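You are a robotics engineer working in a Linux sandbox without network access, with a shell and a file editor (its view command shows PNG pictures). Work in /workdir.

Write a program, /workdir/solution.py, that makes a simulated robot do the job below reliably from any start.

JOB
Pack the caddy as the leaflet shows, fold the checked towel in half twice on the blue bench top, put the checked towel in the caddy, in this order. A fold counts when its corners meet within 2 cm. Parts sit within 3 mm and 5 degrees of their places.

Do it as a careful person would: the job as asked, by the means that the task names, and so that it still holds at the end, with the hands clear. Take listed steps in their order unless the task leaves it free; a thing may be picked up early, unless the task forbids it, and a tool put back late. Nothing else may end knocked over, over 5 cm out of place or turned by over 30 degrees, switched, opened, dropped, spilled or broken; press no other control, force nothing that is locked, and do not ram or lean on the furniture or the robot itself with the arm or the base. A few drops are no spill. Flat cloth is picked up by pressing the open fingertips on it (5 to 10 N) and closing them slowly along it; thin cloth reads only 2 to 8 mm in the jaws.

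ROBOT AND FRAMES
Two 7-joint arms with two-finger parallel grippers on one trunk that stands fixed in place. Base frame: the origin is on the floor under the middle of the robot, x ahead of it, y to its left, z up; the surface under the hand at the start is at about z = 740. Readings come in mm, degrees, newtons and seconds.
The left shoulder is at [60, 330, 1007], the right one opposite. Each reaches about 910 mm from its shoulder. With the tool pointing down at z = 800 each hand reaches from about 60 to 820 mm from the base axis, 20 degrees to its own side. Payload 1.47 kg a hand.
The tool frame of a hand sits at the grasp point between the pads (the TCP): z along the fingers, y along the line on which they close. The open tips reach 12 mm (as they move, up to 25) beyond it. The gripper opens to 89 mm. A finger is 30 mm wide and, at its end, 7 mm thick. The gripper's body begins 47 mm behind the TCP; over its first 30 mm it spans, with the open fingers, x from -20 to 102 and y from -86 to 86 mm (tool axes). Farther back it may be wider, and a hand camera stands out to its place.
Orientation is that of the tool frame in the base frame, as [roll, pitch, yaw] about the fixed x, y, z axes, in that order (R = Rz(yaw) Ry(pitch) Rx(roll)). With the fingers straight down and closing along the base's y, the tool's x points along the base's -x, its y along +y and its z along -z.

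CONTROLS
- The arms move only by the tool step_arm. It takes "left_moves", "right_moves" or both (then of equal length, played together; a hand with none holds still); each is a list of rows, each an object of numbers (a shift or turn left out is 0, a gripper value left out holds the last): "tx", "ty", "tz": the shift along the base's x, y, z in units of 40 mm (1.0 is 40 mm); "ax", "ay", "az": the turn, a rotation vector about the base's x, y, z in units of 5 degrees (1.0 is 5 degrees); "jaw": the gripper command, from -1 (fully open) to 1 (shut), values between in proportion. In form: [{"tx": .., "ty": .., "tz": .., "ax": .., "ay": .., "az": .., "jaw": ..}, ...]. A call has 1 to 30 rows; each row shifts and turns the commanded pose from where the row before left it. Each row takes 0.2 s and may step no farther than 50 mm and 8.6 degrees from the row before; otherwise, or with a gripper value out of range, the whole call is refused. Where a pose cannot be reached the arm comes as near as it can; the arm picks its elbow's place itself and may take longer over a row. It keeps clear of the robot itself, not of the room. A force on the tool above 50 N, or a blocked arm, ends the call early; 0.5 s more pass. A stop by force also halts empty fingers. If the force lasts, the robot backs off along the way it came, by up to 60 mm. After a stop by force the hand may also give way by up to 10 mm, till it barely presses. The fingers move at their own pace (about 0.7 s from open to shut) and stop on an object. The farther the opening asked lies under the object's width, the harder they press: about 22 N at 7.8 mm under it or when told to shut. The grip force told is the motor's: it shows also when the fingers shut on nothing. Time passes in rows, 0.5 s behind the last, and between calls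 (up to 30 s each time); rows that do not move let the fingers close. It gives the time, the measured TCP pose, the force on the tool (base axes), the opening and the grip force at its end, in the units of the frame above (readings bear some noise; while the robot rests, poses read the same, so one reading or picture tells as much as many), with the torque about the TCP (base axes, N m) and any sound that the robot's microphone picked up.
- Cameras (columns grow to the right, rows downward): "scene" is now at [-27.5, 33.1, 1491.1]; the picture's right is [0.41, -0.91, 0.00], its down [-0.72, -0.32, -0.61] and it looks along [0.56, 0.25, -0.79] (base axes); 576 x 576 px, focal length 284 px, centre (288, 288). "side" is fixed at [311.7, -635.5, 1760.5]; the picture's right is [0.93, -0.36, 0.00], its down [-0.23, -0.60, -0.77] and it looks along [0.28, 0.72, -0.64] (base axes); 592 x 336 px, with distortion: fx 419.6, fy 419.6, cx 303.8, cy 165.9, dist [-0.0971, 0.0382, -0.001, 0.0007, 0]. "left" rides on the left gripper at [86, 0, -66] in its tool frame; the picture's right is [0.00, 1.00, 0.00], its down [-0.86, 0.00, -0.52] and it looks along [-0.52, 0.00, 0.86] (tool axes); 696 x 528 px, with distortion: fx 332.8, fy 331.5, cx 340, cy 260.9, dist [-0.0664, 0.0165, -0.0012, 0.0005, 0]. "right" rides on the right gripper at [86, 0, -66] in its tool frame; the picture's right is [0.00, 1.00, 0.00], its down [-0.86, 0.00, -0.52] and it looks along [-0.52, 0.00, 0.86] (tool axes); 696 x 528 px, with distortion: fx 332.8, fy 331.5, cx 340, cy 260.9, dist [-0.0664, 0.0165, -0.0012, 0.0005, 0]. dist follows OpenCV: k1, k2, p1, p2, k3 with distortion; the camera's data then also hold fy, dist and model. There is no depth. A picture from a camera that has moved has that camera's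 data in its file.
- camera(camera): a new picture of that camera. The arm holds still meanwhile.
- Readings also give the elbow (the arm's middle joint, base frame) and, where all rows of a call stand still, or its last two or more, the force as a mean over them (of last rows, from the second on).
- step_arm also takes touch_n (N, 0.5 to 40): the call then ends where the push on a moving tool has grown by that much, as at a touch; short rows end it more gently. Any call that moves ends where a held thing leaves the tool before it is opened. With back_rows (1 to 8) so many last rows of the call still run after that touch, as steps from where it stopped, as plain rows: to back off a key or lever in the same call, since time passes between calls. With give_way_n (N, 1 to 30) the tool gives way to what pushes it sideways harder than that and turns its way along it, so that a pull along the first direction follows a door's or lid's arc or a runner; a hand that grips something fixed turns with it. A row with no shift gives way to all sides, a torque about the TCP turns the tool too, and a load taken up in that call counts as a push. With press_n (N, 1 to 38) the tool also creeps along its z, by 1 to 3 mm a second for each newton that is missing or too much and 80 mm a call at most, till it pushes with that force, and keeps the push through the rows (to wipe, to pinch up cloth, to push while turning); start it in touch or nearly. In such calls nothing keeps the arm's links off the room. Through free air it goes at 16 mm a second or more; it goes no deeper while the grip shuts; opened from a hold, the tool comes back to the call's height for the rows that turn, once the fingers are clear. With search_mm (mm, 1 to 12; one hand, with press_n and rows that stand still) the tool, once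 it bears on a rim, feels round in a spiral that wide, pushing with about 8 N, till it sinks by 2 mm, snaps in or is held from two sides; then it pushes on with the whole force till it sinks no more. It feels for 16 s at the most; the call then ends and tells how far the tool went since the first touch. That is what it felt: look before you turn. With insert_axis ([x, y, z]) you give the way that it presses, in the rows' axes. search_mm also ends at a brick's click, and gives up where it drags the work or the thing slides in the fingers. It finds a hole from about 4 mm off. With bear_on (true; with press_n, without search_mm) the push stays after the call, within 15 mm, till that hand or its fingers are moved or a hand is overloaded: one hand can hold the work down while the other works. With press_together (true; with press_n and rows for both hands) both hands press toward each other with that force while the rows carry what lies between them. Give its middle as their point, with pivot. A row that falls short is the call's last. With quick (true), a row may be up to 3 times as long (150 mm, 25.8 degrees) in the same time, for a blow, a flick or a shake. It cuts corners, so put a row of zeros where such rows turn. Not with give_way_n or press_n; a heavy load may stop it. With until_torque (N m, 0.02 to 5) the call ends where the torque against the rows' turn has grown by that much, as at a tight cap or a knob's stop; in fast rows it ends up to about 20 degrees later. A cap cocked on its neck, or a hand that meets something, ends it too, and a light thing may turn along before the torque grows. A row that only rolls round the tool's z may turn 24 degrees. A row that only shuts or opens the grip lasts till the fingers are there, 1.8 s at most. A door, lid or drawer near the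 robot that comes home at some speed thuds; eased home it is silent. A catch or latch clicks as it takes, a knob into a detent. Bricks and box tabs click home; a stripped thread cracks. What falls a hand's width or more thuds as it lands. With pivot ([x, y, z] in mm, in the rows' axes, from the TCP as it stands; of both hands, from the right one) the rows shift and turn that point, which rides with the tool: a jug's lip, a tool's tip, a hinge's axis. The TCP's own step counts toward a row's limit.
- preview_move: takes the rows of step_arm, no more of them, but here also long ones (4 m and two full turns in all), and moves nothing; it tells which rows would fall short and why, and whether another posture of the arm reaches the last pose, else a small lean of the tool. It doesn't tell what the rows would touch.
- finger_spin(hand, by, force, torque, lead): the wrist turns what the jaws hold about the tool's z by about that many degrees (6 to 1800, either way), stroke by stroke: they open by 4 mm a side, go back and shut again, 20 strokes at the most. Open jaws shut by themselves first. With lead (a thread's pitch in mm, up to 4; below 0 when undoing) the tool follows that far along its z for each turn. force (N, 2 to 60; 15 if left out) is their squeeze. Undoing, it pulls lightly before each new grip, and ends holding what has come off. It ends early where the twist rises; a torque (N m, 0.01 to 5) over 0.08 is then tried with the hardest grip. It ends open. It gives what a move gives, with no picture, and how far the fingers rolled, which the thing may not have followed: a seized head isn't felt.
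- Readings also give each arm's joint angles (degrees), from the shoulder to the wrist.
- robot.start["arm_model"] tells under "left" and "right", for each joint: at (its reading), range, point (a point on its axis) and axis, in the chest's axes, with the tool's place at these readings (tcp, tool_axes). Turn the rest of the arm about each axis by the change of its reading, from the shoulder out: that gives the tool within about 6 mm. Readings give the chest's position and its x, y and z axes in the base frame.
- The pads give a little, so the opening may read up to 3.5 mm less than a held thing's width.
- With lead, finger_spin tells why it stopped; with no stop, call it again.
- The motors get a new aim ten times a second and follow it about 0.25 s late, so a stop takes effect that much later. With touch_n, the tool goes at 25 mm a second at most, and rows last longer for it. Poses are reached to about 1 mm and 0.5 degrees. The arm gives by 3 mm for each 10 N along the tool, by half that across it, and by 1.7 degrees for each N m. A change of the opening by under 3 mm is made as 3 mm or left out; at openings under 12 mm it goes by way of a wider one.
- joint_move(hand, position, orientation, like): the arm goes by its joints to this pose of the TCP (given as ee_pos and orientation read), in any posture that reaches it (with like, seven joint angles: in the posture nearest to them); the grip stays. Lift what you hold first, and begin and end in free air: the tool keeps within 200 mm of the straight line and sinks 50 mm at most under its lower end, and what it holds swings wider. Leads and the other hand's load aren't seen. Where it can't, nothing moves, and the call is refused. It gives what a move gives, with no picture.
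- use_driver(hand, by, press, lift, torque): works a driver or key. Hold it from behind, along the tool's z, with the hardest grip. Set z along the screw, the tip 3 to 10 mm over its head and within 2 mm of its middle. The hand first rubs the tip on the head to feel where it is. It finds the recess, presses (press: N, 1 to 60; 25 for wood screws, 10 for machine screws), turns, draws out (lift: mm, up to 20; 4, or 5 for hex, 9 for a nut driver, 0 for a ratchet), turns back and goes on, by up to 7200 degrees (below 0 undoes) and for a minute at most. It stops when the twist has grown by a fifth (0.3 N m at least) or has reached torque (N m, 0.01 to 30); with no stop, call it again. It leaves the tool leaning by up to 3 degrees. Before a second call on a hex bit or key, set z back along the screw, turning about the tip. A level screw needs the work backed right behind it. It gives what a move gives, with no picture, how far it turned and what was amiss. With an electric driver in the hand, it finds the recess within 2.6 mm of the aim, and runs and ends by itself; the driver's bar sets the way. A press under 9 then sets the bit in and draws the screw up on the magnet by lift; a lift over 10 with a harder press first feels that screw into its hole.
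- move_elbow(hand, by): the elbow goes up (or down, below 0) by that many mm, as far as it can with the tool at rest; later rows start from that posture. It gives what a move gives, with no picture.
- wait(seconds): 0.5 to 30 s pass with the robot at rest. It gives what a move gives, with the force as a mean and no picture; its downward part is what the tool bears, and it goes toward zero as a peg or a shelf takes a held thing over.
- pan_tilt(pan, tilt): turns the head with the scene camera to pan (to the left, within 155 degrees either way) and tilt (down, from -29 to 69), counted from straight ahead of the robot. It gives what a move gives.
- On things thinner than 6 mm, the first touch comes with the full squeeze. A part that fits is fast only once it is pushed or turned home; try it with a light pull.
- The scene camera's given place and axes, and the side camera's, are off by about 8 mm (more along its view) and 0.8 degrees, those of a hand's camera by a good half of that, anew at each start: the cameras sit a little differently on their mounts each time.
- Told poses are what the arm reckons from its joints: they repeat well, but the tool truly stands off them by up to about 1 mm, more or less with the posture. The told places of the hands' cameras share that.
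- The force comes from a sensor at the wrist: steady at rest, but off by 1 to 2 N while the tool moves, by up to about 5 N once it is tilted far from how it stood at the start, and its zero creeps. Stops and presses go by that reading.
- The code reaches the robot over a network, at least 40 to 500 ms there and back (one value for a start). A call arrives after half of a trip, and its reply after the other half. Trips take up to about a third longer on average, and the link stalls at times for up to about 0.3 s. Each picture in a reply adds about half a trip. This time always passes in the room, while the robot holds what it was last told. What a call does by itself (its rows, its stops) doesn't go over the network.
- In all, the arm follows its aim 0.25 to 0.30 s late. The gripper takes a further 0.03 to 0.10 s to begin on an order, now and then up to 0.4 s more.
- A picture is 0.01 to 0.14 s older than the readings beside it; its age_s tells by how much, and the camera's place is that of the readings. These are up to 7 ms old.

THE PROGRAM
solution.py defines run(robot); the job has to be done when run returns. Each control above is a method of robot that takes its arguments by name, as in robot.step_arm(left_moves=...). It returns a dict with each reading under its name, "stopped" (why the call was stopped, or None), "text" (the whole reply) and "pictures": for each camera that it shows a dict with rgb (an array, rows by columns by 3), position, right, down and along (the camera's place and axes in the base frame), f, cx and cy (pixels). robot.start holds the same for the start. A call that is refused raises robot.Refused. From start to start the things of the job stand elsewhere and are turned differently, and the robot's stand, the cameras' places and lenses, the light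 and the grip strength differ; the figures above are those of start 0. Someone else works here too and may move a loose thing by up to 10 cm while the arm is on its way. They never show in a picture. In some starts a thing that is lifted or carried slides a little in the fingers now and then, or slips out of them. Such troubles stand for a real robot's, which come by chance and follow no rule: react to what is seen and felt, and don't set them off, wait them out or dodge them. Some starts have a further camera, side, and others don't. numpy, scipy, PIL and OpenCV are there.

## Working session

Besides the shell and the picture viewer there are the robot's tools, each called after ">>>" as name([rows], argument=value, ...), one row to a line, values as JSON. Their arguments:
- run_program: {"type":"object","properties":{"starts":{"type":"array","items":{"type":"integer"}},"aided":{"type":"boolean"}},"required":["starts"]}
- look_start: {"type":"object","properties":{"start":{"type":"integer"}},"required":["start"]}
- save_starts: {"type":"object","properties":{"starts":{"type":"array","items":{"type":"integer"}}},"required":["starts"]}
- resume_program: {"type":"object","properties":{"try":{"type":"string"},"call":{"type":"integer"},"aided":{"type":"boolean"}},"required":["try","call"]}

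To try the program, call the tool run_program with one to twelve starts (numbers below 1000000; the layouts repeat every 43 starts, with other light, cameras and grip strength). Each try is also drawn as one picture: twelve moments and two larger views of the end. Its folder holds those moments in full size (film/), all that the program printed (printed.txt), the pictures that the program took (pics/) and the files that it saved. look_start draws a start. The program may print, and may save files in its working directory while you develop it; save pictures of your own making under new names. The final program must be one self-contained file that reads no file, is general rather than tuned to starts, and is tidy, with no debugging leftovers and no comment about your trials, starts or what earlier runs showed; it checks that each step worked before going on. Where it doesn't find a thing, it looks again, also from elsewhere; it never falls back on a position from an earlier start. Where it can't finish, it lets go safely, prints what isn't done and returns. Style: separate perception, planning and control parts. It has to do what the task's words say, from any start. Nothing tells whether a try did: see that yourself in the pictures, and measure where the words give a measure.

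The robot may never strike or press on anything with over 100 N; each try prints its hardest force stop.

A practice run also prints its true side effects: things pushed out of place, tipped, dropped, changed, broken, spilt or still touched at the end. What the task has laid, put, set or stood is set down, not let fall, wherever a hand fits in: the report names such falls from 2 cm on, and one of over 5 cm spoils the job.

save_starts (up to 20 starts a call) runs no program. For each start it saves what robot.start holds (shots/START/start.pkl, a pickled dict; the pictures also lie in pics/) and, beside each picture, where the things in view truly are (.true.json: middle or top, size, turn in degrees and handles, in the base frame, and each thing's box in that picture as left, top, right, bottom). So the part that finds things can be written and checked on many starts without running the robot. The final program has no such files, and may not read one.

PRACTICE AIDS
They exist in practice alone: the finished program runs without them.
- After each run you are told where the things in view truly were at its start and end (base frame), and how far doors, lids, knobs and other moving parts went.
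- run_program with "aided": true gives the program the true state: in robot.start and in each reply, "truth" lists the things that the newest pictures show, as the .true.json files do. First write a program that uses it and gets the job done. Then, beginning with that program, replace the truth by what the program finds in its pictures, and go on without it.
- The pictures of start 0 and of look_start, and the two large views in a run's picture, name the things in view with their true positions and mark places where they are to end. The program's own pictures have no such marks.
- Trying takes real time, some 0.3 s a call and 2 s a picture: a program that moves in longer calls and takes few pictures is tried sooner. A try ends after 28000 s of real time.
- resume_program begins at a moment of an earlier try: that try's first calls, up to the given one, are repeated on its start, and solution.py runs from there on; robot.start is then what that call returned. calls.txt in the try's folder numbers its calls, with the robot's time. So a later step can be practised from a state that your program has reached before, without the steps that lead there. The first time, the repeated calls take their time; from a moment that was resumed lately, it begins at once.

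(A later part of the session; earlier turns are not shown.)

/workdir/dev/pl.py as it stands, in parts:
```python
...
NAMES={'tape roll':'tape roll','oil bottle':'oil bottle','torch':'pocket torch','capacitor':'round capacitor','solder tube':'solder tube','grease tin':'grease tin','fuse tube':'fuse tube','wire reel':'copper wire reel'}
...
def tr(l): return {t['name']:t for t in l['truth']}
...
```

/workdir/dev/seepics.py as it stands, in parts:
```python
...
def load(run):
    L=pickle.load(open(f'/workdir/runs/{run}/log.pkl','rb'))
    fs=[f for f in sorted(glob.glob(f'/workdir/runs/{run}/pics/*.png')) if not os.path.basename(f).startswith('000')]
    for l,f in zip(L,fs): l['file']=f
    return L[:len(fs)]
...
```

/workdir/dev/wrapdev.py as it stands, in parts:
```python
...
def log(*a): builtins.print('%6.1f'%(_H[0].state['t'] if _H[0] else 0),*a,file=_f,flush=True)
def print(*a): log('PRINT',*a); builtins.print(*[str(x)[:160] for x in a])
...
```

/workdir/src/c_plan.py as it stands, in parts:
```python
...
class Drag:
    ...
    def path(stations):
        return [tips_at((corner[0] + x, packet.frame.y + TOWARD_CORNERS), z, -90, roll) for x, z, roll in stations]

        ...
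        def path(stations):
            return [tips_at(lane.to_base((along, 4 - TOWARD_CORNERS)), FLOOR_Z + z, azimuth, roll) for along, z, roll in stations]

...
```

```bash
cd /workdir; sed -n 330,600p src/e_job.py; cat dev/wrapdev.py dev/droptest.py dev/tail.py dev/mkresume.py dev/v.py dev/pl.py
```

```text
    def seat(self, azimuth):
        """Brings the held part over its seat and pushes it home. Tells whether it went in."""
        hands, scene, kind = self.hands, self.scene, self.part.kind
        depth, radii = BLOCK_Z - FLOOR_Z, [6, 9]

        def seated_pose(azimuth):
            return resting_pose(self.part, self.grasp, seated(kind, scene.caddy).foot, azimuth)

        for _ in range(5):
            expected = scene.caddy.to_base(kind.seat)
            for height in (35, 125):
                self.carry(shifted(seated_pose(azimuth), z=depth + height))
                if self.lookout.follow_caddy([self.look_at_part()], self.part):
                    break
            else:
                return False
            if length(scene.caddy.to_base(kind.seat) - expected) > 12:
                ranked = rank_poses(scene, map(seated_pose, azimuths(expected)), release_opening(kind), 110)
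                azimuth = ranked[0][1][3] if ranked else azimuth
                continue
            home, radius = seated_pose(azimuth), radii.pop(0)
            hands.move("left", shifted(home, z=depth + 25), step=15)
            hands.feel("left", shifted(home, z=-8), 3, step=3)
            if 2 < hands.pose("left")[2] - home[2] < depth - 4:
                hands.feel("left", shifted(home, z=-8), 7, step=3)
            if hands.pose("left")[2] > home[2] + 9:
                hands.push_home("left", radius)
            if not hands.holds("left"):
                raise Trouble("it slipped out")
            if hands.pose("left")[2] < home[2] + 9:
                return True
            if not radii:
                break
        return False

    def set_down(self, pose):
        """Brings the held part over a resting pose and lowers it till it rests."""
        self.carry(shifted(pose, z=25))
        self.hands.feel("left", shifted(pose, z=-10), 3, step=3)


# ======================================================================================
# The job: the towel
# ======================================================================================

class Folder:
    """Folds the towel with both hands and lays it in the tray."""

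    def __init__(self, hands, lookout):
        self.hands, self.lookout, self.scene = hands, lookout, lookout.scene
        self.towel = self.scene.towel
        self.flat_size = None

    def measure(self, near, yaw, z=4.0):
        self.towel = self.lookout.measure_towel(np.asarray(near)[:2], yaw, z)
        return self.towel

    def rest_right_hand(self):
        pose = self.hands.pose("right")
        self.hands.move("right", pose_of(pose[0], pose[1] - 60, max(pose[2], 200), pose[3]), RIGHT_REST, opening=FULL_OPENING)
        if self.hands.winding("right") > WOUND:
            self.hands.unwind("right")

    def fold_once(self):
        hands, scene = self.hands, self.scene
        self.flat_size = self.measure(self.towel.frame.origin if self.towel else WORK_MIDDLE, 0, TOWEL_Z).size
        for attempt in range(5):
            flat = self.towel
            plan = plan_first_fold(flat, scene.corner)
            if self.pinch(plan, 7 + attempt):
                break
            print("The towel was not pinched evenly with both hands; trying again.")
            hands.play(hands.rows({hand: [shifted(path[0], z=18)] for hand, path in plan["touch"].items()}, 10, 8))
            hands.grip(SIDE, [0, 0, *range(12, 53, 5)], press_n=4)
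            hands.move_both({hand: path[:1] for hand, path in plan["approach"].items()})
            self.rest_right_hand()
            self.smooth(flat)
        else:
            raise Trouble("the towel could not be pinched")
        hands.move_both(plan["lift"], step=22, settle=3)
        hands.move_both(plan["lay"], step=15)
        hands.grip(SIDE, [15, 30])
        hands.move_both(plan["leave"], step=15)
        self.rest_right_hand()
        strip = self.measure(scene.corner + (175, self.flat_size[1] / 2 - OVERHANG), 0)
        self.check_fold(strip.size, self.flat_size / (2, 1), (12, 20))

    def pinch(self, plan, tolerance):
        """Pinches the middle line with both hands and raises it a little. Tells whether both hold it, with
        equal halves on both sides."""
        hands = self.hands

        def both_hold():
            return all(1.2 < hands.opening(hand) < 9 for hand in SIDE)

        self.lookout.go(shifted(plan["approach"]["left"][0], z=60), 52)
        hands.move("right", shifted(plan["approach"]["right"][0], y=-60, z=100), opening=52)
        hands.move_both(plan["approach"])
        for hand in SIDE:
            hands.feel(hand, plan["touch"][hand][0], 3, step=2.5)
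        hands.grip(SIDE, [52, 52, 52, *range(47, 13, -5), 0, 0, 0, 0], press_n=7)
        return (both_hold() and not hands.play(hands.rows(plan["peel"], 10, 8)) and both_hold()
                and all(abs(pinch_offset(self.lookout.look(hand))) < tolerance for hand in SIDE))

    def smooth(self, flat):
        """Draws the corners that a pinch has pulled in back out to where they were, which opens any pleat."""
        outwards = rectangle(-1, 1, 0, 0) @ flat.frame.axes
        self.measure(flat.frame.origin, 0, TOWEL_Z)
        for _ in range(3):
            corners = self.towel.corners
            missing = np.sum((flat.corners - corners) * outwards, 1)
            if max(missing[:2].sum(), missing[2:].sum()) < 12:
                return
            for corner, outward_way, distance in zip(corners, outwards, missing):
                if distance > 6:
                    point = corner + 34 * unit(flat.frame.origin - corner)
                    self.push(point, flat.frame.yaw, 16, outward_way * min(distance + 3, 60), 0)
            self.measure(flat.frame.origin, 0, TOWEL_Z)

    @staticmethod
    def check_fold(size, expected, allowed):
        if np.any(size - expected > allowed) or np.any(size - expected < -20):
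            raise Trouble(f"the folded towel measures {size.round()} mm instead of {expected.round()}")

    def fold_again(self):
        hands, corner = self.hands, self.scene.corner
        for _ in range(4):
            strip = self.towel
            error = strip.frame.y - strip.size[1] / 2 - (corner[1] - OVERHANG)
            if abs(error) > 8 or abs(strip.frame.yaw) > 4:
                self.slide(strip.frame.origin - (0, error), 0)
                continue
            plan = plan_second_fold(strip, corner)
            self.lookout.go(pose_of(330, corner[1] + 520, 260, -60), FULL_OPENING)
            hands.move("right", shifted(plan["approach"][0], z=80), *plan["approach"], opening=55)
            hands.move("right", *plan["grasp"], step=10)
            hands.shut(["right"], 47, 10, 8)
            if 1.2 < hands.opening("right") < 14:
                break
            print("The strip's end was not grasped; trying again.")
            hands.grip(["right"], [25, 40, 55])
            hands.move("right", *plan["approach"][::-1], step=15)
            self.rest_right_hand()
            self.measure(strip.frame.origin, 0)
        else:
            raise Trouble("the strip's end could not be grasped")
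        hands.move("right", *plan["fold"], step=25)
        hands.grip(["right"], [15, 30])
        hands.move("right", *plan["leave"], step=15)
        self.rest_right_hand()
        packet = self.measure(strip.frame.to_base((0, strip.size[1] / 4)), 90)
        self.check_fold(packet.size, self.flat_size[::-1] / 2, (12, 20))

    def push(self, point, azimuth, opening, shift, turn):
        """Presses on the towel at a point with the left fingertips, and shifts and turns them."""
        hands = self.hands
        self.lookout.go(tips_at(point, 17, azimuth), opening)
        hands.feel("left", tips_at(point, -14, azimuth), 2, step=2.5)
        hands.slide("left", pose_of(*shift, 0, turn), 5)
        hands.move("left", shifted(hands.pose("left"), z=50))

    def slide(self, place, yaw):
        """Slides the folded towel to a place and a yaw."""
        frame = self.towel.frame
        turn = float(np.clip(wrap(yaw - frame.yaw), -110, 110))
        azimuth = -60 - turn / 2
        self.push(frame.origin, azimuth + (frame.yaw - azimuth + 90) % 180 - 90, 80, place - frame.origin, turn)
        self.measure(place, frame.yaw + turn)

    def bring_to_edge(self):
        """Slides the folded towel till its loose end hangs over the bench's near edge."""
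        corner = self.scene.corner
        for _ in range(5):
            frame, size = self.towel.frame, self.towel.size
            place = np.array([corner[0] - OVERHANG + size[0] / 2, max(60, corner[1] + 105)])
            turn = abs(wrap(180 - frame.yaw))
            if turn < 3 and abs(frame.x - place[0]) < 4 and abs(frame.y - place[1]) < 40:
                return
            self.slide(place + (60 * (turn > 20), 0), 180)
        raise Trouble("the towel could not be slid to the bench's edge")

    def put_in_caddy(self):
        hands, scene, lookout = self.hands, self.scene, self.lookout
        if not lookout.follow_caddy(lookout.look_down_on(at_height(scene.caddy.origin, BLOCK_Z), [0], 330)):
            lookout.follow_caddy(lookout.look_from(OVERVIEW))
        hanging = self.towel.size[0] - OVERHANG + 2
        laying = plan_packet_laying(scene, hanging)
        for _ in range(3):
            self.bring_to_edge()
            plan = plan_packet_grasp(self.towel, scene.corner)
            lookout.go(plan["approach"][0], 55)
            hands.move("left", *plan["approach"][1:])
            hands.move("left", *plan["grasp"], step=10)
            hands.shut(["left"], 47, 10, 8)
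            if 3 < hands.opening("left") < 16:
                break
            print("The folded towel was not grasped; trying again.")
            hands.grip(["left"], [25, 40, 55])
            hands.move("left", *plan["approach"][::-1], step=15)
            self.measure(self.towel.frame.origin, 180)
        else:
            raise Trouble("the folded towel could not be grasped")
        hands.move("left", *plan["lift"], step=20)
        towel = box_points((TOWARD_CORNERS - 90, -20, TIP_LENGTH), (TOWARD_CORNERS + 72, 20, TIP_LENGTH + hanging + 10), 20)
        points = np.concatenate([hand_points(5), towel])
        upright = laying["hover"][0] * (1, 1, 1, 1, 1, 0) + pose_of(0, 0, 12)
        hands.move("left", *plan_route(scene, "left", hands.pose("left"), upright, points, 50), step=30)
        hands.move("left", *laying["hover"], settle=4)
        hands.move("left", *laying["lay"], step=18)
        hands.grip(["left"], [15, 30])
        hands.move("left", *laying["leave"], step=12)
        self.check_in_tray()

    def check_in_tray(self):
        caddy = self.scene.caddy
        packet = self.measure(caddy.to_base(TRAY_MIDDLE), caddy.yaw, FLOOR_Z + 5)
        if np.any(np.abs(caddy.to_local(packet.corners) - TRAY_MIDDLE) > np.add(TRAY_HALF, 6)):
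            raise Trouble("the towel is not wholly in the tray")
        self.check_fold(packet.size, self.flat_size[::-1] / 2, (20, 22))


def run(robot):
    hands = Hands(robot)
    lookout = Lookout(hands)
    to_do = ["the first fold", "the second fold", "putting the towel in the caddy"]
    try:
        start = {hand: hands.pose(hand) for hand in SIDE}
        hands.move_both({hand: [pose_of(*pose[:2], max(pose[2], 310), *pose[3:])] for hand, pose in start.items()})
        hands.move("right", pose_of(*RIGHT_REST[:3], start["right"][3]), RIGHT_REST)
        lookout.survey()
        Packer(hands, lookout).pack_all()
        folder = Folder(hands, lookout)
        lookout.scene.towel = None
        for step in (folder.fold_once, folder.fold_again, folder.put_in_caddy):
            step()
            to_do.pop(0)
    except Trouble as trouble:
        print(f"Giving up: {trouble}.")
        for hand in SIDE:
            hands.put_down(hand)
    to_do[:0] = [f"packing the {kind.name}" for kind in KINDS if kind not in lookout.scene.packed]
    print("Not done: " + ", ".join(to_do) + "." if to_do else "The job is done.")


# ---------------------------------------------------------------- development logging
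import pickle, time, traceback, builtins
_f=open('log.txt','w'); LOG=[]; _H=[None]
def log(*a): builtins.print('%6.1f'%(_H[0].state['t'] if _H[0] else 0),*a,file=_f,flush=True)
def print(*a): log('PRINT',*a); builtins.print(*[str(x)[:160] for x in a])
def _r(x):
    if isinstance(x,Part): return '%s@%s%s'%(x.kind.name[:4],x.foot.round(1).tolist(),'' if x.lean<.5 else ' ax%s'%x.axis.round(2).tolist())
    if isinstance(x,Frame): return 'F(%.1f,%.1f,%.1f)'%(x.x,x.y,x.yaw)
    if isinstance(x,Cloth): return 'Cloth(%s,%s)'%(_r(x.frame),x.size.round().tolist())
    if isinstance(x,Transfer): return _r((x.part,x.grasp,x.spot,x.azimuth,x.lean))
    if isinstance(x,Drag): return _r((x.part,x.press,x.shift))
    if isinstance(x,Kind): return x.name
    if isinstance(x,np.ndarray): return str(x.round(1).tolist()) if x.size<9 else '[..]'
    if isinstance(x,(float,np.floating)): return '%.2f'%x
    if isinstance(x,(tuple,list)): return '('+' '.join(_r(i) for i in x[:8])+')'
    if isinstance(x,(int,str,bool,np.bool_)) or x is None: return str(x)
    return '.'
_depth=[0]
def _trace(owner,name,args=True,quiet=False):
    f=getattr(owner,name) if owner else globals()[name]
    def g(*a,**k):
        if owner: log('>',name,_r(a[1:]) if args else '')
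        _depth[0]+=quiet
        try: r=f(*a,**k)
        finally: _depth[0]-=quiet
        if r is not None and not _depth[0]: log('  ',name,_r(r) )
        return r
    setattr(owner,name,g) if owner else globals().__setitem__(name,g)
for n in ('fit_caddy','outline_caddy','find_leaflet','find_bench_corner','refine_part','find_held_part','pinch_offset','shows_all_round'): _trace(None,n,quiet=n=='refine_part')
_trace(Hands,'unwind')
_trace(None,'search_part',quiet=True)
for n in ('search_for','follow_parts','note_packed','measure_towel'): _trace(Lookout,n)
for n in ('transfer','drag','take','seat','set_down'): _trace(Packer,n)
for n in ('fold_once','pinch','push','fold_again','slide','put_in_caddy'): _trace(Folder,n)
_play=Hands.play
def play(self,rows,**o):
    _H[0]=self; r=_play(self,rows,**o); s=self.state
    for h in rows: log('   .',h[0],len(rows[h]),*o.items(),self.pose(h).round(1).tolist(),'F',s[h+'_contact_force'],'w',s[h+'_grip_width'],s[h+'_gripper_force'],'q',np.round(s[h+'_joint angles']).astype(int).tolist(),'E',np.round(s[h+'_elbow']).astype(int).tolist(),(r or '')[:90])
    return r
Hands.play=play
def picture(self,hand):
    r=self.robot.camera(camera=hand); p=dict(r['pictures'][hand]); p.pop('rgb')
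    tag=[f.name for f in traceback.extract_stack() if f.name in('run','survey','calibrate','approach','seat','lift','transfer','search_for','pack_all','fold_once','pinch','smooth','fold_again','slide','put_in_caddy','check_in_tray')][-1]
    LOG.append(dict(tag=tag,pic=p,hand=hand,pose=self.pose(hand),w=self.opening(hand),truth=r.get('truth'),mount=_L[0].mount,gains=_L[0].gains,t=self.state['t'])); pickle.dump(LOG,open('log.pkl','wb')); log('PIC',len(LOG)-1,tag)
    return r['pictures'][hand]
Hands.picture=picture
_L=[None]; _init=Lookout.__init__
def _i(self,h): _init(self,h); _L[0]=self
Lookout.__init__=_i
_run=run
def run(robot):
    try: _run(robot)
    except Exception as e: log(traceback.format_exc()); builtins.print('EXC',repr(e)[:200],[f.name for f in traceback.extract_tb(e.__traceback__)][-3:])


# experiment: let each part fall once over the caddy, and let the normal packing recover it
_dropped=set(); _seat=Packer.seat
def _dseat(self,azimuth):
    kind=self.part.kind
    if kind in _dropped: return _seat(self,azimuth)
    _dropped.add(kind); H=self.hands; rng=np.random.default_rng(int(H.state['t']*10))
    r=rng.choice([3,8,15,25,45]); off=heading(rng.uniform(0,360))*r
    pose=shifted(resting_pose(self.part,self.grasp,seated(kind,self.scene.caddy).foot,azimuth),*off,57)
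    if self.scene.clearance([pose],hand_points(H.opening('left')+8))[0]<8 or reach_to_spare('left',pose)<0: return _seat(self,azimuth)
    self.carry(pose); H.grip(['left'],[H.opening('left')+8]*2); H.grip(['left'],[0]*2)
    log('DROP',kind.name,r)
    if H.holds('left'): return _seat(self,azimuth)
    raise Trouble('drop %d'%r)
Packer.seat=_dseat
def _stop(self): raise Trouble('end of test')
Folder.fold_once=_stop
_run2=run
def run(robot):
    try: _run2(robot)
    except Exception as e: log(traceback.format_exc()); builtins.print('EXC',repr(e)[:200],[f.name for f in traceback.extract_tb(e.__traceback__)][-3:])
from pl import *
import re,sys
tab=[]
for f in sorted(sum((glob.glob(f'/workdir/runs/{a}') for a in sys.argv[2:]),[])):
    run=f.split('/')[-1]; L=load(run); txt=open(f+'/log.txt').read()
    idx=[i for i,l in enumerate(L) if l['tag']==sys.argv[1]]
    if not idx: continue
    l=L[idx[-1]]; corner=eval(re.findall(r'find_bench_corner (\[.*\])',txt)[-1]); leaf=eval(re.findall(r'find_leaflet \([\d.]+ F(\(.*?\))',txt)[-1])
    caddy=eval(re.findall(r'fit_caddy \(F(\(.*?\))',txt)[-1])
    calls=[c for c in open(f+'/calls.txt') if 'camera' in c]
    print(run,calls[idx[-1]].strip()[:40],l['t'])
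    tab.append(dict(t=l['t'],pos=l['pose'][:2].tolist(),mount=l['mount'].tolist(),gains=l['gains'].tolist(),corner=corner,leaf=leaf,caddy=caddy))
open('/workdir/dev/tab.py','w').write('TAB='+repr(tab)+'''
def restore(robot):
    H=Hands(robot); _H[0]=H; K=Lookout(H); r=min(TAB,key=lambda r:abs(r['t']-H.state['t'])+length(H.pose('left')[:2]-r['pos']))
    K.mount=np.array(r['mount']); K.gains[:]=r['gains']; S=K.scene; S.corner=np.array(r['corner']); S.leaflet=Frame(*r['leaf']); S.caddy=Frame(*r['caddy']); S.packed[:]=KINDS
    F=Folder(H,K); F.flat_size=np.array([279.,357.]); return H,K,S,F
''')
import sys
from pl import *
run=sys.argv[1]; idx=list(map(int,sys.argv[2].split(','))); name=sys.argv[3] if len(sys.argv)>3 else None
L=load(run); ims=[]
for i in idx:
    l=L[i]; im=rgb(l)
    if name:
        for t in l['truth'] or []:
            if name in t['name']: print(i,l['tag'],l['pose'].round(1),t['name'],np.round(np.array(t['centre'])-[0,0,835],1),t.get('tilt'),{k:v for k,v in t.items() if k not in('name','centre','tilt','box','size','yaw')})
    sc=float(sys.argv[4]) if len(sys.argv)>4 else .7
    im=cv2.resize(im,None,fx=sc,fy=sc,interpolation=cv2.INTER_AREA); cv2.putText(im,'%d %s'%(i,l['tag']),(3,12),0,.4,(0,255,0)); ims.append(im)
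save('a',grid(ims,int(sys.argv[5]) if len(sys.argv)>5 else 3))
from seepics import *
import time
SRC=['a_base','b1_view','b2_caddy','b3_parts','b4_bench','c_plan']
for f in SRC:
    if os.path.exists(f'/workdir/src/{f}.py'): exec(compile(open(f'/workdir/src/{f}.py').read(),f,'exec'))
NAMES={'tape roll':'tape roll','oil bottle':'oil bottle','torch':'pocket torch','capacitor':'round capacitor','solder tube':'solder tube','grease tin':'grease tin','fuse tube':'fuse tube','wire reel':'copper wire reel'}
def mkview(l,mount=None,gains=np.ones(3),level=835):
    p=dict(l['pic']); p['rgb']=rgb(l); return View(p,l['pose']-[0,0,level if l['pose'][2]>600 else 0,0,0,0],l['w'],level,mount,gains)
def tr(l): return {t['name']:t for t in l['truth']}
def tparts(l):
    T=tr(l); return {k:Part(k,np.array([*T[NAMES[k.name]]['centre'][:2],T[NAMES[k.name]]['centre'][2]-835-k.height/2])) for k in KINDS if NAMES[k.name] in T and T[NAMES[k.name]]['tilt']<10}
def tcaddy(l): t=tr(l)['wooden caddy']; return Frame(*t['centre'][:2],t['yaw'])
def draw(v,im,pts,col=(0,255,0)):
    for u in v.project(pts): cv2.circle(im,tuple(np.round(u*8).astype(int)),4,col,-1,cv2.LINE_AA,3)
```

```bash
cd /workdir; ls runs | tail -12; for r in runs/057*; do echo == $r; cat $r/printed.txt | cut -c1-170 | head -60; done; cat dev/t_drops.py dev/seepics.py
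```

```text
056_start93
056_start94
056_start95
056_start96
056_start97
056_start98
057_start101
057_start102
057_start103
057_start105
057_start106
057_start107
== runs/057_start101
Packing the tape roll: drop 8.
Packing the solder tube: drop 3.
Packing the grease tin: drop 15.
Packing the fuse tube: drop 25.
Packing the wire reel: drop 3.
Giving up: end of test.
Not done: the first fold, the second fold, putting the towel in the caddy.
== runs/057_start102
Packing the tape roll: drop 8.
Packing the tape roll: stopped in row 23 (left hand): the held thing left the tool; the commanded pose is now the measured one.
The tape roll is nowhere to be seen.
Packing the oil bottle: drop 45.
Packing the oil bottle: the fingers did not close on it.
Packing the oil bottle: the fingers did not close on it.
Packing the oil bottle: the fingers did not close on it.
Packing the oil bottle: the fingers did not close on it.
Packing the oil bottle: the fingers did not close on it.
Packing the torch: the fingers met something on their way down.
Packing the torch: the fingers met something on their way down.
Packing the torch: the fingers met something on their way down.
Packing the torch: the fingers met something on their way down.
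Packing the torch: the fingers met something on their way down.
Packing the torch: the fingers met something on their way down.
Packing the capacitor: drop 25.
Packing the solder tube: drop 45.
Packing the solder tube: it did not go into its seat.
Packing the solder tube: the fingers met something on their way down.
Packing the solder tube: the fingers met something on their way down.
Packing the solder tube: the fingers met something on their way down.
Packing the solder tube: the fingers met something on their way down.
Packing the grease tin: drop 15.
Packing the fuse tube: drop 8.
Packing the fuse tube: there is no way to move it.
Packing the wire reel: drop 8.
Packing the tape roll: the fingers met something on their way down.
Packing the tape roll: the fingers did not come down on it.
Packing the tape roll: the fingers did not close on it.
Packing the tape roll: the fingers did not come down on it.
Packing the tape roll: the fingers met something on their way down.
Packing the tape roll: the fingers did not come down on it.
Packing the oil bottle: the fingers met something on their way down.
Packing the oil bottle: the fingers met something on their way down.
Packing the oil bottle: it did not go into its seat.
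Packing the oil bottle: it did not go into its seat.
Packing the oil bottle: it did not go into its seat.
Packing the oil bottle: it did not go into its seat.
Packing the torch: drop 8.
Packing the torch: it did not go into its seat.
Packing the torch: it did not go into its seat.
Packing the torch: it did not go into its seat.
Packing the capacitor: it did not go into its seat.
Packing the capacitor: it did not go into its seat.
Packing the capacitor: the fingers met something on their way down.
Packing the capacitor: the fingers met something on their way down.
Packing the capacitor: it did not go into its seat.
Packing the capacitor: it did not go into its seat.
Packing the solder tube: the fingers met something on their way down.
Packing the solder tube: it did not go into its seat.
Packing the solder tube: it did not go into its seat.
Packing the solder tube: it did not go into its seat.
Packing the solder tube: it did not go into its seat.
Packing the solder tube: it did not go into its seat.
Giving up: end of test.
Not done: packing the tape roll, packing the oil bottle, packing the torch, packing the capacitor, packing the solder tube, packing the grease tin, packing the 
== runs/057_start103
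Packing the tape roll: drop 45.
Packing the oil bottle: drop 45.
Packing the torch: stopped in row 3 (left hand): the held thing left the tool; the commanded pose is now the measured one.
Packing the solder tube: it slipped out.
Packing the solder tube: drop 8.
Packing the grease tin: stopped in row 11 (left hand): the held thing left the tool; the commanded pose is now the measured one.
Packing the fuse tube: drop 45.
Packing the wire reel: drop 25.
Giving up: end of test.
Not done: the first fold, the second fold, putting the towel in the caddy.
== runs/057_start105
Packing the tape roll: drop 8.
Packing the solder tube: it slipped out.
Packing the grease tin: drop 25.
Packing the grease tin: the fingers met something on their way down.
Packing the fuse tube: drop 8.
Packing the wire reel: drop 3.
Giving up: end of test.
Not done: the first fold, the second fold, putting the towel in the caddy.
== runs/057_start106
Packing the tape roll: drop 25.
Packing the tape roll: the fingers did not close on it.
Packing the tape roll: the fingers did not close on it.
Packing the tape roll: the fingers met something on their way down.
Packing the grease tin: drop 8.
Packing the fuse tube: drop 15.
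Packing the wire reel: drop 3.
Packing the grease tin: it slipped out.
Packing the wire reel: there is no way to move it.
Giving up: end of test.
Not done: packing the tape roll, packing the grease tin, packing the wire reel, the first fold, the second fold, putting the towel in the caddy.
== runs/057_start107
Packing the tape roll: stopped in row 6 (left hand): the held thing left the tool; the commanded pose is now the measured one.
Packing the oil bottle: stopped in row 3 (left hand): the held thing left the tool; the commanded pose is now the measured one.
Packing the oil bottle: it slipped out.
Packing the solder tube: stopped in row 4 (left hand): the held thing left the tool; the commanded pose is now the measured one.
Packing the grease tin: drop 45.
Packing the fuse tube: drop 15.
Packing the wire reel: drop 25.
Giving up: end of test.
Not done: the first fold, the second fold, putting the towel in the caddy.
from pl import *
import sys,re
for f in sorted(sum((glob.glob(f'/workdir/runs/{a}') for a in sys.argv[1:]),[])):
    run=f.split('/')[-1]; L=pickle.load(open(f+'/log.pkl','rb')); txt=open(f+'/log.txt').read(); D=re.findall(r'([\d.]+) DROP ([a-z ]+) (\d+)',txt); out=run[1:].replace('_start',':')
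    for j,(t,name,r) in enumerate(D):
        t=float(t); nm=NAMES[name]; i=next((i for i,l in enumerate(L) if l['t']>t and l['truth'] and nm in tr(l)),None)
        if i is None: out+=' |%s lost'%name[:4]; continue
        T=tr(L[i])[nm]; t2=float(D[j+1][0]) if j+1<len(D) else L[-1]['t']
        out+=' |%s %s: %d° z%d %ds'%(name[:4],r,T['tilt'],T['centre'][2]-835,t2-t)+(' #%d'%i if 5<T['tilt']%90<85 else '')
    print(out)
import sys,glob,os
from common import *
def load(run):
    L=pickle.load(open(f'/workdir/runs/{run}/log.pkl','rb'))
    fs=[f for f in sorted(glob.glob(f'/workdir/runs/{run}/pics/*.png')) if not os.path.basename(f).startswith('000')]
    for l,f in zip(L,fs): l['file']=f
    return L[:len(fs)]
def rgb(l): return cv2.imread(l['file'])[...,::-1].copy()
if __name__=='__main__':
    sc=float(sys.argv[3]); ims=[]
    for run in sys.argv[1].split(','):
      for l in load(run):
        if any(l['tag'].startswith(t) for t in sys.argv[2].split(',')):
            im=rgb(l)
            if len(sys.argv)>5: x0,x1,y0,y1=map(int,sys.argv[5].split(',')); im=im[y0:y1,x0:x1]
            im=cv2.resize(im,None,fx=sc,fy=sc,interpolation=cv2.INTER_AREA); cv2.putText(im,l['tag'],(3,12),0,.4,(0,255,0)); ims.append(im)
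    save('a',grid(ims,int(sys.argv[4])))
```

```bash
cd /workdir; awk '/DROP tape/{f=1} f{print; n++} n>75{exit}' runs/057_start102/log.txt | sed -E "s/ q \[.*\] E \[[^]]*\]//" | cut -c1-210; cd dev; ./py t_drops.py '057*'
```

```text
  61.0 DROP tape roll 8
  61.0 PRINT Packing the tape roll: drop 8.
  62.5    . l 3 [518.5, 670.6, 113.1, 37.5, 0.2, 0.3] F [0.2, 0.1, -0.1] w 19.9 0.0 
  64.0    . l 4 [518.4, 671.1, 169.3, 37.5, 0.2, 0.4] F [0.3, 0.1, -0.2] w 19.9 0.1 
  64.0 > search_for (tape roll [518.3, 670.5, 97.4])
  66.0    . l 6 [500.0, 617.2, 227.8, 71.7, 20.8, -0.5] F [0.5, 0.4, 0.0] w 88.8 0.1 
  66.0 PIC 9 search_for
  69.0    . l 9 [462.8, 667.9, 227.9, 1.5, 21.2, 0.4] F [0.2, 0.0, 0.0] w 88.8 0.1 
  69.0 PIC 10 search_for
  69.0    fit_caddy (F(382.7,689.5,250.7) 0.08 [] 0.81)
  69.0 > note_packed ((. .) (tape roll))
  69.0    refine_part (1.11 tape@[521.7, 674.6, 30.0])
  69.0    refine_part (1.08 tape@[520.4, 674.1, 52.0])
  69.0    search_part (1.10 tape@[521.7, 674.5, 30.0])
  69.0    search_part (0.64 tape@[517.6, 676.8, 57.0] ax[-0.96, 0.29, 0.0])
  69.0    search_for True
  69.0 > transfer ((tape@[521.7, 674.5, 30.0] [521.7, 674.5, 54.4, 36.7, 0.0, 0.0] [511.7, 676.1, 30.0] 37.46 0))
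  72.9    . l 8 [521.1, 675.5, 93.1, 36.7, 0.1, -0.1] F [0.3, 0.2, 0.1] w 72.0 0.1 
  72.9 PIC 11 approach
  72.9 > follow_parts ((.))
  72.9    refine_part (0.48 tape@[522.4, 675.0, 30.0])
  72.9    refine_part (0.48 tape@[522.4, 675.0, 30.0])
  72.9 > take (tape@[522.4, 675.0, 30.0] [522.4, 675.0, 54.4, 36.7, 0.0, 0.0])
  74.3    . l 1 [522.1, 673.8, 84.6, 36.7, -0.0, -0.1] F [0.4, 0.1, -0.1] w 72.0 0.0 
  76.5    . l 7 ('touch_n', 6) [522.1, 675.1, 54.3, 36.7, -0.0, -0.1] F [0.3, 0.2, 0.0] w 72.0 0.0 
  79.8    . l 8 [523.1, 675.8, 54.4, 36.7, -0.0, -0.1] F [0.3, 0.0, -0.1] w 55.2 27.3 
  80.7    . l 1 [522.6, 674.8, 76.8, 36.7, -0.1, -0.1] F [0.5, -0.4, -0.3] w 55.2 26.9 
  80.7 PIC 12 lift
  80.7    find_held_part tape@[521.8, 674.2, 52.4]
  80.7 > seat (37.46)
  82.6    . l 4 [512.9, 677.6, 111.7, 37.4, -0.0, 0.0] F [0.4, 0.0, -0.5] w 55.2 27.1 
  82.6 PIC 13 seat
  82.6    find_held_part tape@[512.1, 677.0, 87.3]
  82.6    fit_caddy (F(382.7,689.6,250.6) 0.12 [] 0.53)
  82.6    outline_caddy (0.25 F(385.7,680.5,253.7))
  82.6    fit_caddy (F(382.7,689.4,250.7) 0.10 [] 0.58)
  84.1    . l 1 [511.7, 677.0, 101.5, 37.4, -0.0, 0.0] F [0.4, 0.1, -0.5] w 55.2 27.0 
  87.0    . l 19 ('touch_n', 3) [511.6, 676.8, 76.3, 37.4, -0.0, -0.1] F [0.4, 0.0, 0.0] w 55.2 27.1 stopped in row 11 (left hand): the force on the tool changed by as much as was asked; the 
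  91.3    . l 3 ('press_n', 10) ('search_mm', 6) ('insert_axis', [0, 0, -1]) [517.2, 675.8, 68.7, 37.2, 0.4, -1.1] F [0.1, -0.2, 1.1] w 55.2 27.0 stopped in row 3 (left hand): it sank and bears again, or is hel
  92.4    . l 2 [517.3, 675.9, 68.8, 37.2, 0.4, -1.1] F [0.2, 0.1, 0.3] w 55.2 26.7 
  94.0    . l 4 [512.2, 676.9, 111.3, 37.2, -0.2, -0.1] F [0.4, 0.1, -0.6] w 55.2 26.9 
  94.0 PIC 14 seat
  94.0    find_held_part tape@[511.4, 676.2, 86.9]
  94.0    fit_caddy (F(383.7,688.2,251.1) 1.80 [] 0.46)
  94.0    outline_caddy (0.26 F(385.7,680.4,253.7))
  94.0    fit_caddy (F(382.6,691.5,249.9) 1.46 [] 0.46)
  95.5    . l 1 [513.2, 676.5, 101.2, 37.7, 0.4, -0.2] F [0.3, 0.0, -0.3] w 55.2 26.8 
  98.8    . l 19 ('touch_n', 3) [514.6, 676.1, 71.0, 37.7, -0.1, 0.3] F [0.9, -0.3, -0.1] w 55.2 27.1 stopped in row 13 (left hand): the force on the tool changed by as much as was asked; the 
 100.3    . l 9 ('touch_n', 7) [514.4, 677.0, 70.4, 37.6, 0.4, 0.1] F [0.6, 0.0, 0.0] w 54.7 26.7 stopped in row 4 (left hand): the force on the tool changed by as much as was asked; the c
 109.1    . l 3 ('press_n', 10) ('search_mm', 9) ('insert_axis', [0, 0, -1]) [518.1, 674.4, 53.2, 38.4, -0.0, 0.0] F [0.9, -0.5, 0.7] w 54.7 26.5 stopped in row 3 (left hand): it sank and bears again, or is hel
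 110.2    . l 2 [518.2, 674.3, 53.2, 38.4, -0.0, 0.0] F [0.6, 0.2, -0.1] w 54.7 26.6 
 110.2    seat True
 111.8    . l 3 [518.2, 674.3, 53.2, 38.4, -0.0, 0.0] F [0.3, 0.4, -0.2] w 62.9 0.0 
 113.1    . l 3 [518.3, 674.0, 101.5, 38.4, 0.1, 0.0] F [0.3, 0.2, -0.3] w 62.9 0.1 
 113.1 PIC 15 transfer
 113.1    fit_caddy (F(382.8,689.5,250.7) 0.41 [] 0.73)
 113.1 > note_packed ((.) (tape roll))
 113.1    refine_part (0.51 tape@[517.3, 673.7, 30.0])
 113.1    refine_part (0.63 tape@[518.5, 675.2, 52.0])
 113.1 > search_for (tape roll [517.4, 673.7, 38.3])
 115.8    . l 7 [499.9, 621.1, 228.1, 72.0, 20.8, -0.1] F [0.4, 0.5, 0.0] w 88.8 0.2 
 115.8 PIC 16 search_for
 118.7    . l 9 [461.3, 671.5, 226.5, 1.8, 21.1, -0.2] F [0.4, 0.1, -0.2] w 88.8 0.0 
 118.7 PIC 17 search_for
 118.7    fit_caddy (F(382.8,689.8,250.7) -0.16 [] 0.82)
 118.7 > note_packed ((. .) (tape roll))
 118.7    refine_part (1.04 tape@[516.2, 673.7, 30.0])
 118.7    refine_part (1.16 tape@[516.2, 673.7, 52.0])
 118.7    search_part (1.04 tape@[516.2, 673.8, 30.0])
 118.7    search_part (0.51 tape@[513.5, 677.0, 57.0] ax[-0.83, 0.56, 0.0])
 118.7    search_for True
 118.7 > transfer ((tape@[516.2, 673.8, 30.0] [516.2, 673.8, 54.4, 37.0, 0.0, 0.0] [511.7, 676.5, 30.0] 37.49 0))
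 123.2    . l 10 [400.4, 330.0, 330.1, 0.2, 0.1, 0.4] F [0.2, 0.4, 0.1] w 71.5 0.0 
 123.2 > unwind (left)
 128.1    . l 13 [516.4, 674.7, 93.2, 37.1, 0.2, 0.3] F [0.4, 0.2, -0.4] w 71.5 0.0 
 128.1 PIC 18 approach
57:101 |tape 8: 38° z53 164s #9 |oil  45: 0° z85 29s |torc 3: 1° z63 79s |sold 3: 0° z45 30s |grea 15: 0° z53 63s |fuse 25: 0° z57 54s |wire 3: 34° z47 14s #67
57:102 |tape 8: 39° z54 199s #9 |oil  45: 0° z55 275s |capa 25: 90° z14 192s |sold 45: 0° z37 126s |grea 15: 90° z24 38s |fuse 8: 89° z13 62s |wire 8: 180° z25 500s |torc 8: 94° z18 756s
57:103 |tape 45: 0° z39 63s |oil  45: 0° z55 74s |torc 45: 0° z85 32s |capa 45: 4° z64 155s |sold 8: 89° z41 162s |fuse 45: 89° z21 28s |wire 25: 0° z55 151s
57:105 |tape 8: 38° z53 166s #9 |oil  15: 0° z85 26s |torc 3: 0° z83 32s |capa 15: 1° z64 33s |sold 15: 0° z68 49s |grea 25: 66° z47 55s #55 |fuse 8: 90° z43 82s |wire 3: 0° z33 14s
57:106 |tape 25: 133° z-10 227s #9 |oil  8: 0° z84 31s |torc 8: 8° z84 40s #66 |capa 8: 1° z65 40s |sold 8: 0° z68 28s |grea 8: 46° z46 30s #78 |fuse 15: 0° z57 54s |wire 3: 48° z47 291s #90
57:107 |oil  8: 0° z63 36s |torc 8: 0° z84 32s |capa 45: 0° z65 117s |grea 45: 90° z32 34s |fuse 15: 0° z57 48s |wire 25: 0° z55 187s
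```

```bash
cd /workdir; awk '/PIC 18 approach/{f=1} f{print; n++} n>75{exit}' runs/057_start102/log.txt | sed -E "s/ q \[.*\] E \[[^]]*\]//" | cut -c1-170; cd dev; ./py v.py 057_start102 9,11,12,13,15,16,18,19,20 tape .62 3
```

```text
 128.1 PIC 18 approach
 128.1 > follow_parts ((.))
 128.1    refine_part (0.53 tape@[512.9, 668.0, 30.0])
 128.1    refine_part (0.53 tape@[512.9, 668.0, 30.0])
 128.1 > take (tape@[512.9, 668.0, 30.0] [512.9, 668.0, 54.4, 37.0, 0.0, 0.0])
 129.6    . l 1 [512.4, 667.3, 84.7, 37.0, 0.1, -0.2] F [0.4, -0.1, -0.3] w 71.5 0.2 
 131.7    . l 7 ('touch_n', 6) [512.9, 668.1, 55.0, 37.1, -0.3, -0.1] F [0.4, -0.1, -0.2] w 71.5 0.1 
 134.9    . l 8 [512.5, 669.1, 55.3, 37.2, -0.1, 0.1] F [-0.9, 2.0, 1.8] w 54.7 27.2 
 136.0    . l 1 [514.0, 668.0, 77.7, 37.1, -0.2, 0.0] F [0.5, 0.1, -0.5] w 54.7 27.2 
 136.0 PIC 19 lift
 136.0    find_held_part tape@[513.7, 667.8, 52.4]
 136.0 > seat (37.49)
 137.9    . l 4 [511.3, 677.6, 111.6, 37.6, -0.1, 0.0] F [0.3, 0.0, -0.4] w 54.7 27.2 
 137.9 PIC 20 seat
 137.9    find_held_part tape@[511.1, 677.4, 86.3]
 137.9    fit_caddy (F(382.6,689.4,250.7) 0.28 [] 0.56)
 137.9    outline_caddy (0.27 F(385.8,680.8,253.7))
 137.9    fit_caddy (F(382.6,689.4,250.7) 0.29 [] 0.55)
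 139.4    . l 1 [511.8, 675.3, 102.0, 37.5, -0.1, 0.0] F [0.5, 0.3, -0.7] w 54.7 27.4 
 142.7    . l 19 ('touch_n', 3) [512.3, 675.3, 71.6, 37.6, -0.1, 0.0] F [0.9, -0.4, 0.0] w 54.7 26.6 stopped in row 13 (left hand): the force on the tool changed by as mu
 144.3    . l 9 ('touch_n', 7) [512.6, 675.8, 71.1, 37.6, -0.0, -0.1] F [1.8, -0.8, 1.4] w 54.7 27.1 stopped in row 4 (left hand): the force on the tool changed by as muc
 154.1    . l 3 ('press_n', 10) ('search_mm', 6) ('insert_axis', [0, 0, -1]) [518.1, 669.3, 54.0, 38.0, -0.2, 0.1] F [0.9, -0.2, 0.4] w 49.9 27.1 stopped in row 3 (left h
 155.5    . l 2 [518.1, 669.3, 54.0, 38.0, -0.2, 0.1] F [0.4, 0.2, -0.1] w 49.9 27.0 
 155.5    seat True
 157.0    . l 3 [517.9, 670.1, 53.8, 38.0, -0.2, 0.1] F [0.4, 0.4, -0.4] w 63.1 0.0 
 158.4    . l 3 [517.6, 669.5, 101.8, 38.0, -0.2, 0.1] F [0.4, 0.2, -0.6] w 63.1 0.0 
 158.4 PIC 21 transfer
 158.4    fit_caddy (F(382.5,690.1,250.8) 0.27 [] 0.73)
 158.4 > note_packed ((.) (tape roll))
 158.4    refine_part (0.33 tape@[509.8, 671.5, 30.0])
 158.4    refine_part (0.71 tape@[522.3, 674.5, 52.0])
 158.4 > search_for (tape roll [517.8, 669.1, 38.2])
 160.8    . l 6 [500.3, 617.1, 228.2, 71.5, 20.9, -0.1] F [0.3, 0.4, -0.5] w 88.8 0.0 
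 160.8 PIC 22 search_for
 163.6    . l 9 [462.1, 666.7, 226.8, 1.5, 21.2, 0.2] F [0.6, 0.3, -0.2] w 88.8 0.1 
 163.6 PIC 23 search_for
 163.6    fit_caddy (F(382.7,690.3,250.8) 0.22 [] 0.79)
 163.6 > note_packed ((. .) (tape roll))
 163.6    refine_part (1.09 tape@[520.4, 673.7, 30.0])
 163.6    refine_part (1.10 tape@[519.6, 673.2, 52.0])
 163.6    search_part (1.09 tape@[520.4, 673.5, 30.0])
 163.6    search_part (0.63 tape@[516.9, 675.2, 57.0] ax[-0.94, 0.33, 0.0])
 163.6    search_for True
 163.6 > transfer ((tape@[520.4, 673.5, 30.0] [520.4, 673.5, 54.4, 36.7, 0.0, 0.0] [511.6, 677.2, 30.0] 37.55 0))
 167.7    . l 8 [520.2, 673.5, 93.0, 36.8, -0.3, 0.0] F [0.6, 0.4, -0.1] w 72.0 0.0 
 167.7 PIC 24 approach
 167.7 > follow_parts ((.))
 167.7    refine_part (0.51 tape@[521.4, 673.3, 30.0])
 167.7    refine_part (0.51 tape@[521.4, 673.3, 30.0])
 167.7 > take (tape@[521.4, 673.3, 30.0] [521.4, 673.3, 54.4, 36.7, 0.0, 0.0])
 169.1    . l 1 [521.0, 672.1, 85.4, 36.8, 0.3, -0.1] F [0.4, 0.5, -0.1] w 72.0 0.1 
 171.2    . l 7 ('touch_n', 6) [521.8, 674.4, 54.2, 36.8, -0.2, 0.0] F [0.4, 0.4, -0.2] w 72.0 0.1 
 174.6    . l 8 [521.7, 674.4, 54.6, 36.8, -0.2, 0.0] F [0.3, 0.3, -0.3] w 54.5 27.0 
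 175.7    . l 1 [521.7, 674.4, 76.4, 36.8, -0.2, 0.0] F [0.3, 0.5, -0.7] w 54.5 26.5 
 175.7 PIC 25 lift
 175.7    find_held_part tape@[521.0, 673.9, 51.8]
 175.7 > seat (37.55)
 177.6    . l 4 [512.0, 678.1, 111.9, 37.3, -0.0, -0.1] F [0.5, 0.0, -0.7] w 54.5 27.1 
 177.6 PIC 26 seat
 177.6    find_held_part tape@[511.4, 677.6, 87.3]
 177.6    fit_caddy (F(382.4,690.0,250.8) 0.47 [] 0.55)
 177.6    outline_caddy (0.26 F(385.7,681.3,253.8))
 177.6    fit_caddy (F(382.4,690.1,250.7) 0.46 [] 0.52)
 179.0    . l 1 [512.1, 677.4, 102.3, 37.8, -0.4, 0.1] F [0.3, 0.2, -0.5] w 54.5 26.7 
 182.0    . l 19 ('touch_n', 3) [513.2, 677.0, 74.6, 37.7, -0.3, -0.1] F [0.5, 0.3, -0.6] w 54.0 26.5 stopped in row 11 (left hand): the force on the tool changed by as m
 183.9    . l 3 ('press_n', 10) ('search_mm', 6) ('insert_axis', [0, 0, -1]) [512.5, 676.8, 66.3, 37.7, -0.2, 0.1] F [-0.1, 0.1, -2.8] w 29.5 27.6 stopped in row 3 (left 
 185.1    . l 2 [512.5, 676.8, 66.3, 37.6, -0.2, 0.0] F [-0.2, 0.2, -4.8] w 29.5 28.1 
 186.8    . l 4 [511.8, 677.4, 113.0, 37.7, -0.2, -0.3] F [0.8, 0.1, -5.7] w 29.5 27.9 
 186.8 PIC 27 seat
 186.8    find_held_part tape@[511.2, 676.8, 88.4]
 186.8    fit_caddy (F(468.7,956.5,252.1) -0.00 [] 0.00)
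 186.8    outline_caddy (0.27 F(388.4,702.0,253.8))
 186.8    fit_caddy (F(388.8,708.5,252.1) 0.20 [] 0.18)
 188.7    . l 3 [512.4, 676.4, 200.9, 37.4, -0.2, -0.3] F [0.4, -0.2, -6.8] w 30.0 28.1 
 188.7 PIC 28 seat
 188.7    find_held_part tape@[511.8, 675.8, 176.3]
9 search_for [ 5.000e+02  6.172e+02  2.278e+02  7.170e+01  2.080e+01 -5.000e-01] tape roll [522. 674.  54.] 39 {'foot_top_z': [862.0, 915.0]}
11 approach [ 5.211e+02  6.755e+02  9.310e+01  3.670e+01  1.000e-01 -1.000e-01] tape roll [522. 674.  54.] 39 {'foot_top_z': [862.0, 915.0]}
12 lift [ 5.226e+02  6.748e+02  7.680e+01  3.670e+01 -1.000e-01 -1.000e-01] tape roll [521. 674.  77.] 39 {'foot_top_z': [885.0, 938.0]}
13 seat [512.9 677.6 111.7  37.4  -0.    0. ] tape roll [511. 676. 111.] 39 {'foot_top_z': [919.0, 973.0]}
15 transfer [5.183e+02 6.740e+02 1.015e+02 3.840e+01 1.000e-01 0.000e+00] tape roll [516. 673.  54.] 29 {'foot_top_z': [862.0, 916.0]}
16 search_for [ 4.999e+02  6.211e+02  2.281e+02  7.200e+01  2.080e+01 -1.000e-01] tape roll [516. 673.  54.] 29 {'foot_top_z': [862.0, 916.0]}
18 approach [5.164e+02 6.747e+02 9.320e+01 3.710e+01 2.000e-01 3.000e-01] tape roll [516. 673.  54.] 29 {'foot_top_z': [862.0, 916.0]}
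19 lift [ 5.14e+02  6.68e+02  7.77e+01  3.71e+01 -2.00e-01  0.00e+00] tape roll [518. 672.  76.] 31 {'foot_top_z': [883.0, 938.0]}
20 seat [ 5.113e+02  6.776e+02  1.116e+02  3.760e+01 -1.000e-01  0.000e+00] tape roll [516. 681. 110.] 31 {'foot_top_z': [917.0, 972.0]}
```

View /workdir/view/a.png

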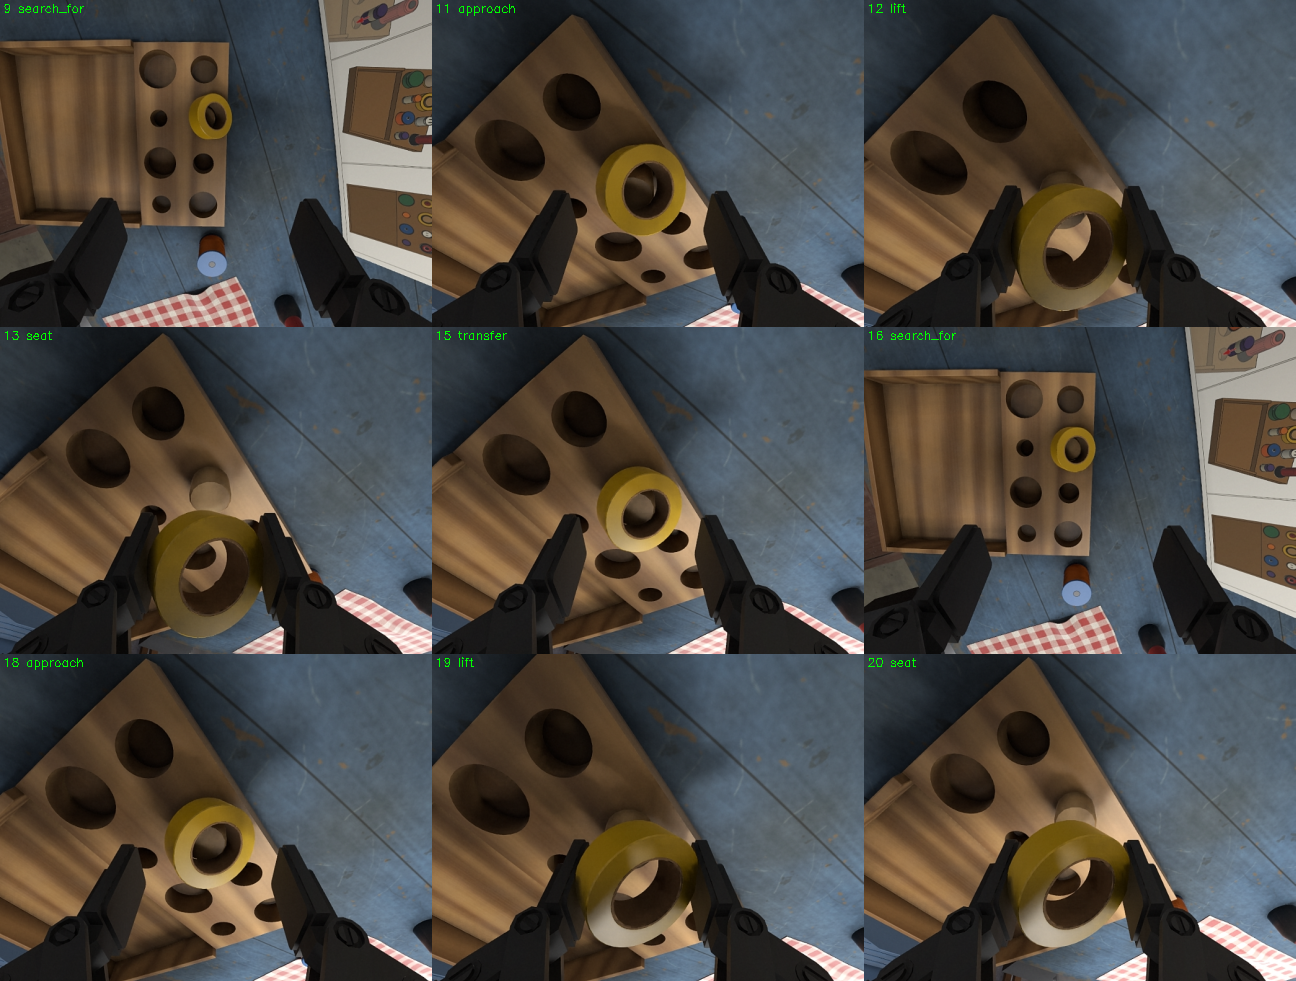

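```bash
cd /workdir/dev; cat > t_askew_list.py <<'E'
from pl import *
import sys
for f in sorted(sum((glob.glob(f'/workdir/runs/{a}') for a in sys.argv[1:]),[])):
    run=f.split('/')[-1]
    try: L=pickle.load(open(f+'/log.pkl','rb'))
    except Exception: continue
    n=len([x for x in glob.glob(f+'/pics/*.png') if not os.path.basename(x).startswith('000')])
    out={}
    for i,l in enumerate(L):
        if not isinstance(l,dict) or not l.get('truth') or l.get('tag') in('lift','seat'): continue
        for k,nm in NAMES.items():
            t=tr(l).get(nm)
            if t and 9<t['tilt']%90<80: out.setdefault((k,t['tilt'],t['centre'][2]-835),[]).append(i)
    if out: print(run,len(L),n,' | '.join('%s %d° z%d %s'%(*k,v[:1]+v[-1:]) for k,v in out.items())[:600])
E
./py t_askew_list.py '04*' '05*'
```

```text
043_start39 93 93 torch 21° z75 [31, 92]
049_start0 347 347 solder tube 77° z40 [200, 200] | solder tube 60° z36 [201, 293] | solder tube 60° z35 [256, 346]
057_start101 71 71 tape roll 38° z53 [9, 11] | tape roll 22° z54 [14, 17] | tape roll 23° z54 [20, 23] | tape roll 32° z54 [26, 29] | wire reel 34° z47 [67, 70]
057_start102 353 353 tape roll 39° z54 [9, 11] | tape roll 29° z54 [15, 18] | tape roll 38° z54 [21, 24]
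057_start103 108 108 solder tube 122° z36 [53, 55]
057_start105 77 77 tape roll 38° z53 [9, 11] | tape roll 25° z54 [14, 20] | tape roll 20° z54 [23, 26] | tape roll 36° z54 [29, 32] | grease tin 66° z47 [55, 76]
057_start106 166 166 tape roll 133° z-10 [9, 11] | grease tin 46° z46 [78, 153] | wire reel 48° z47 [90, 165] | grease tin 74° z48 [156, 165]
```

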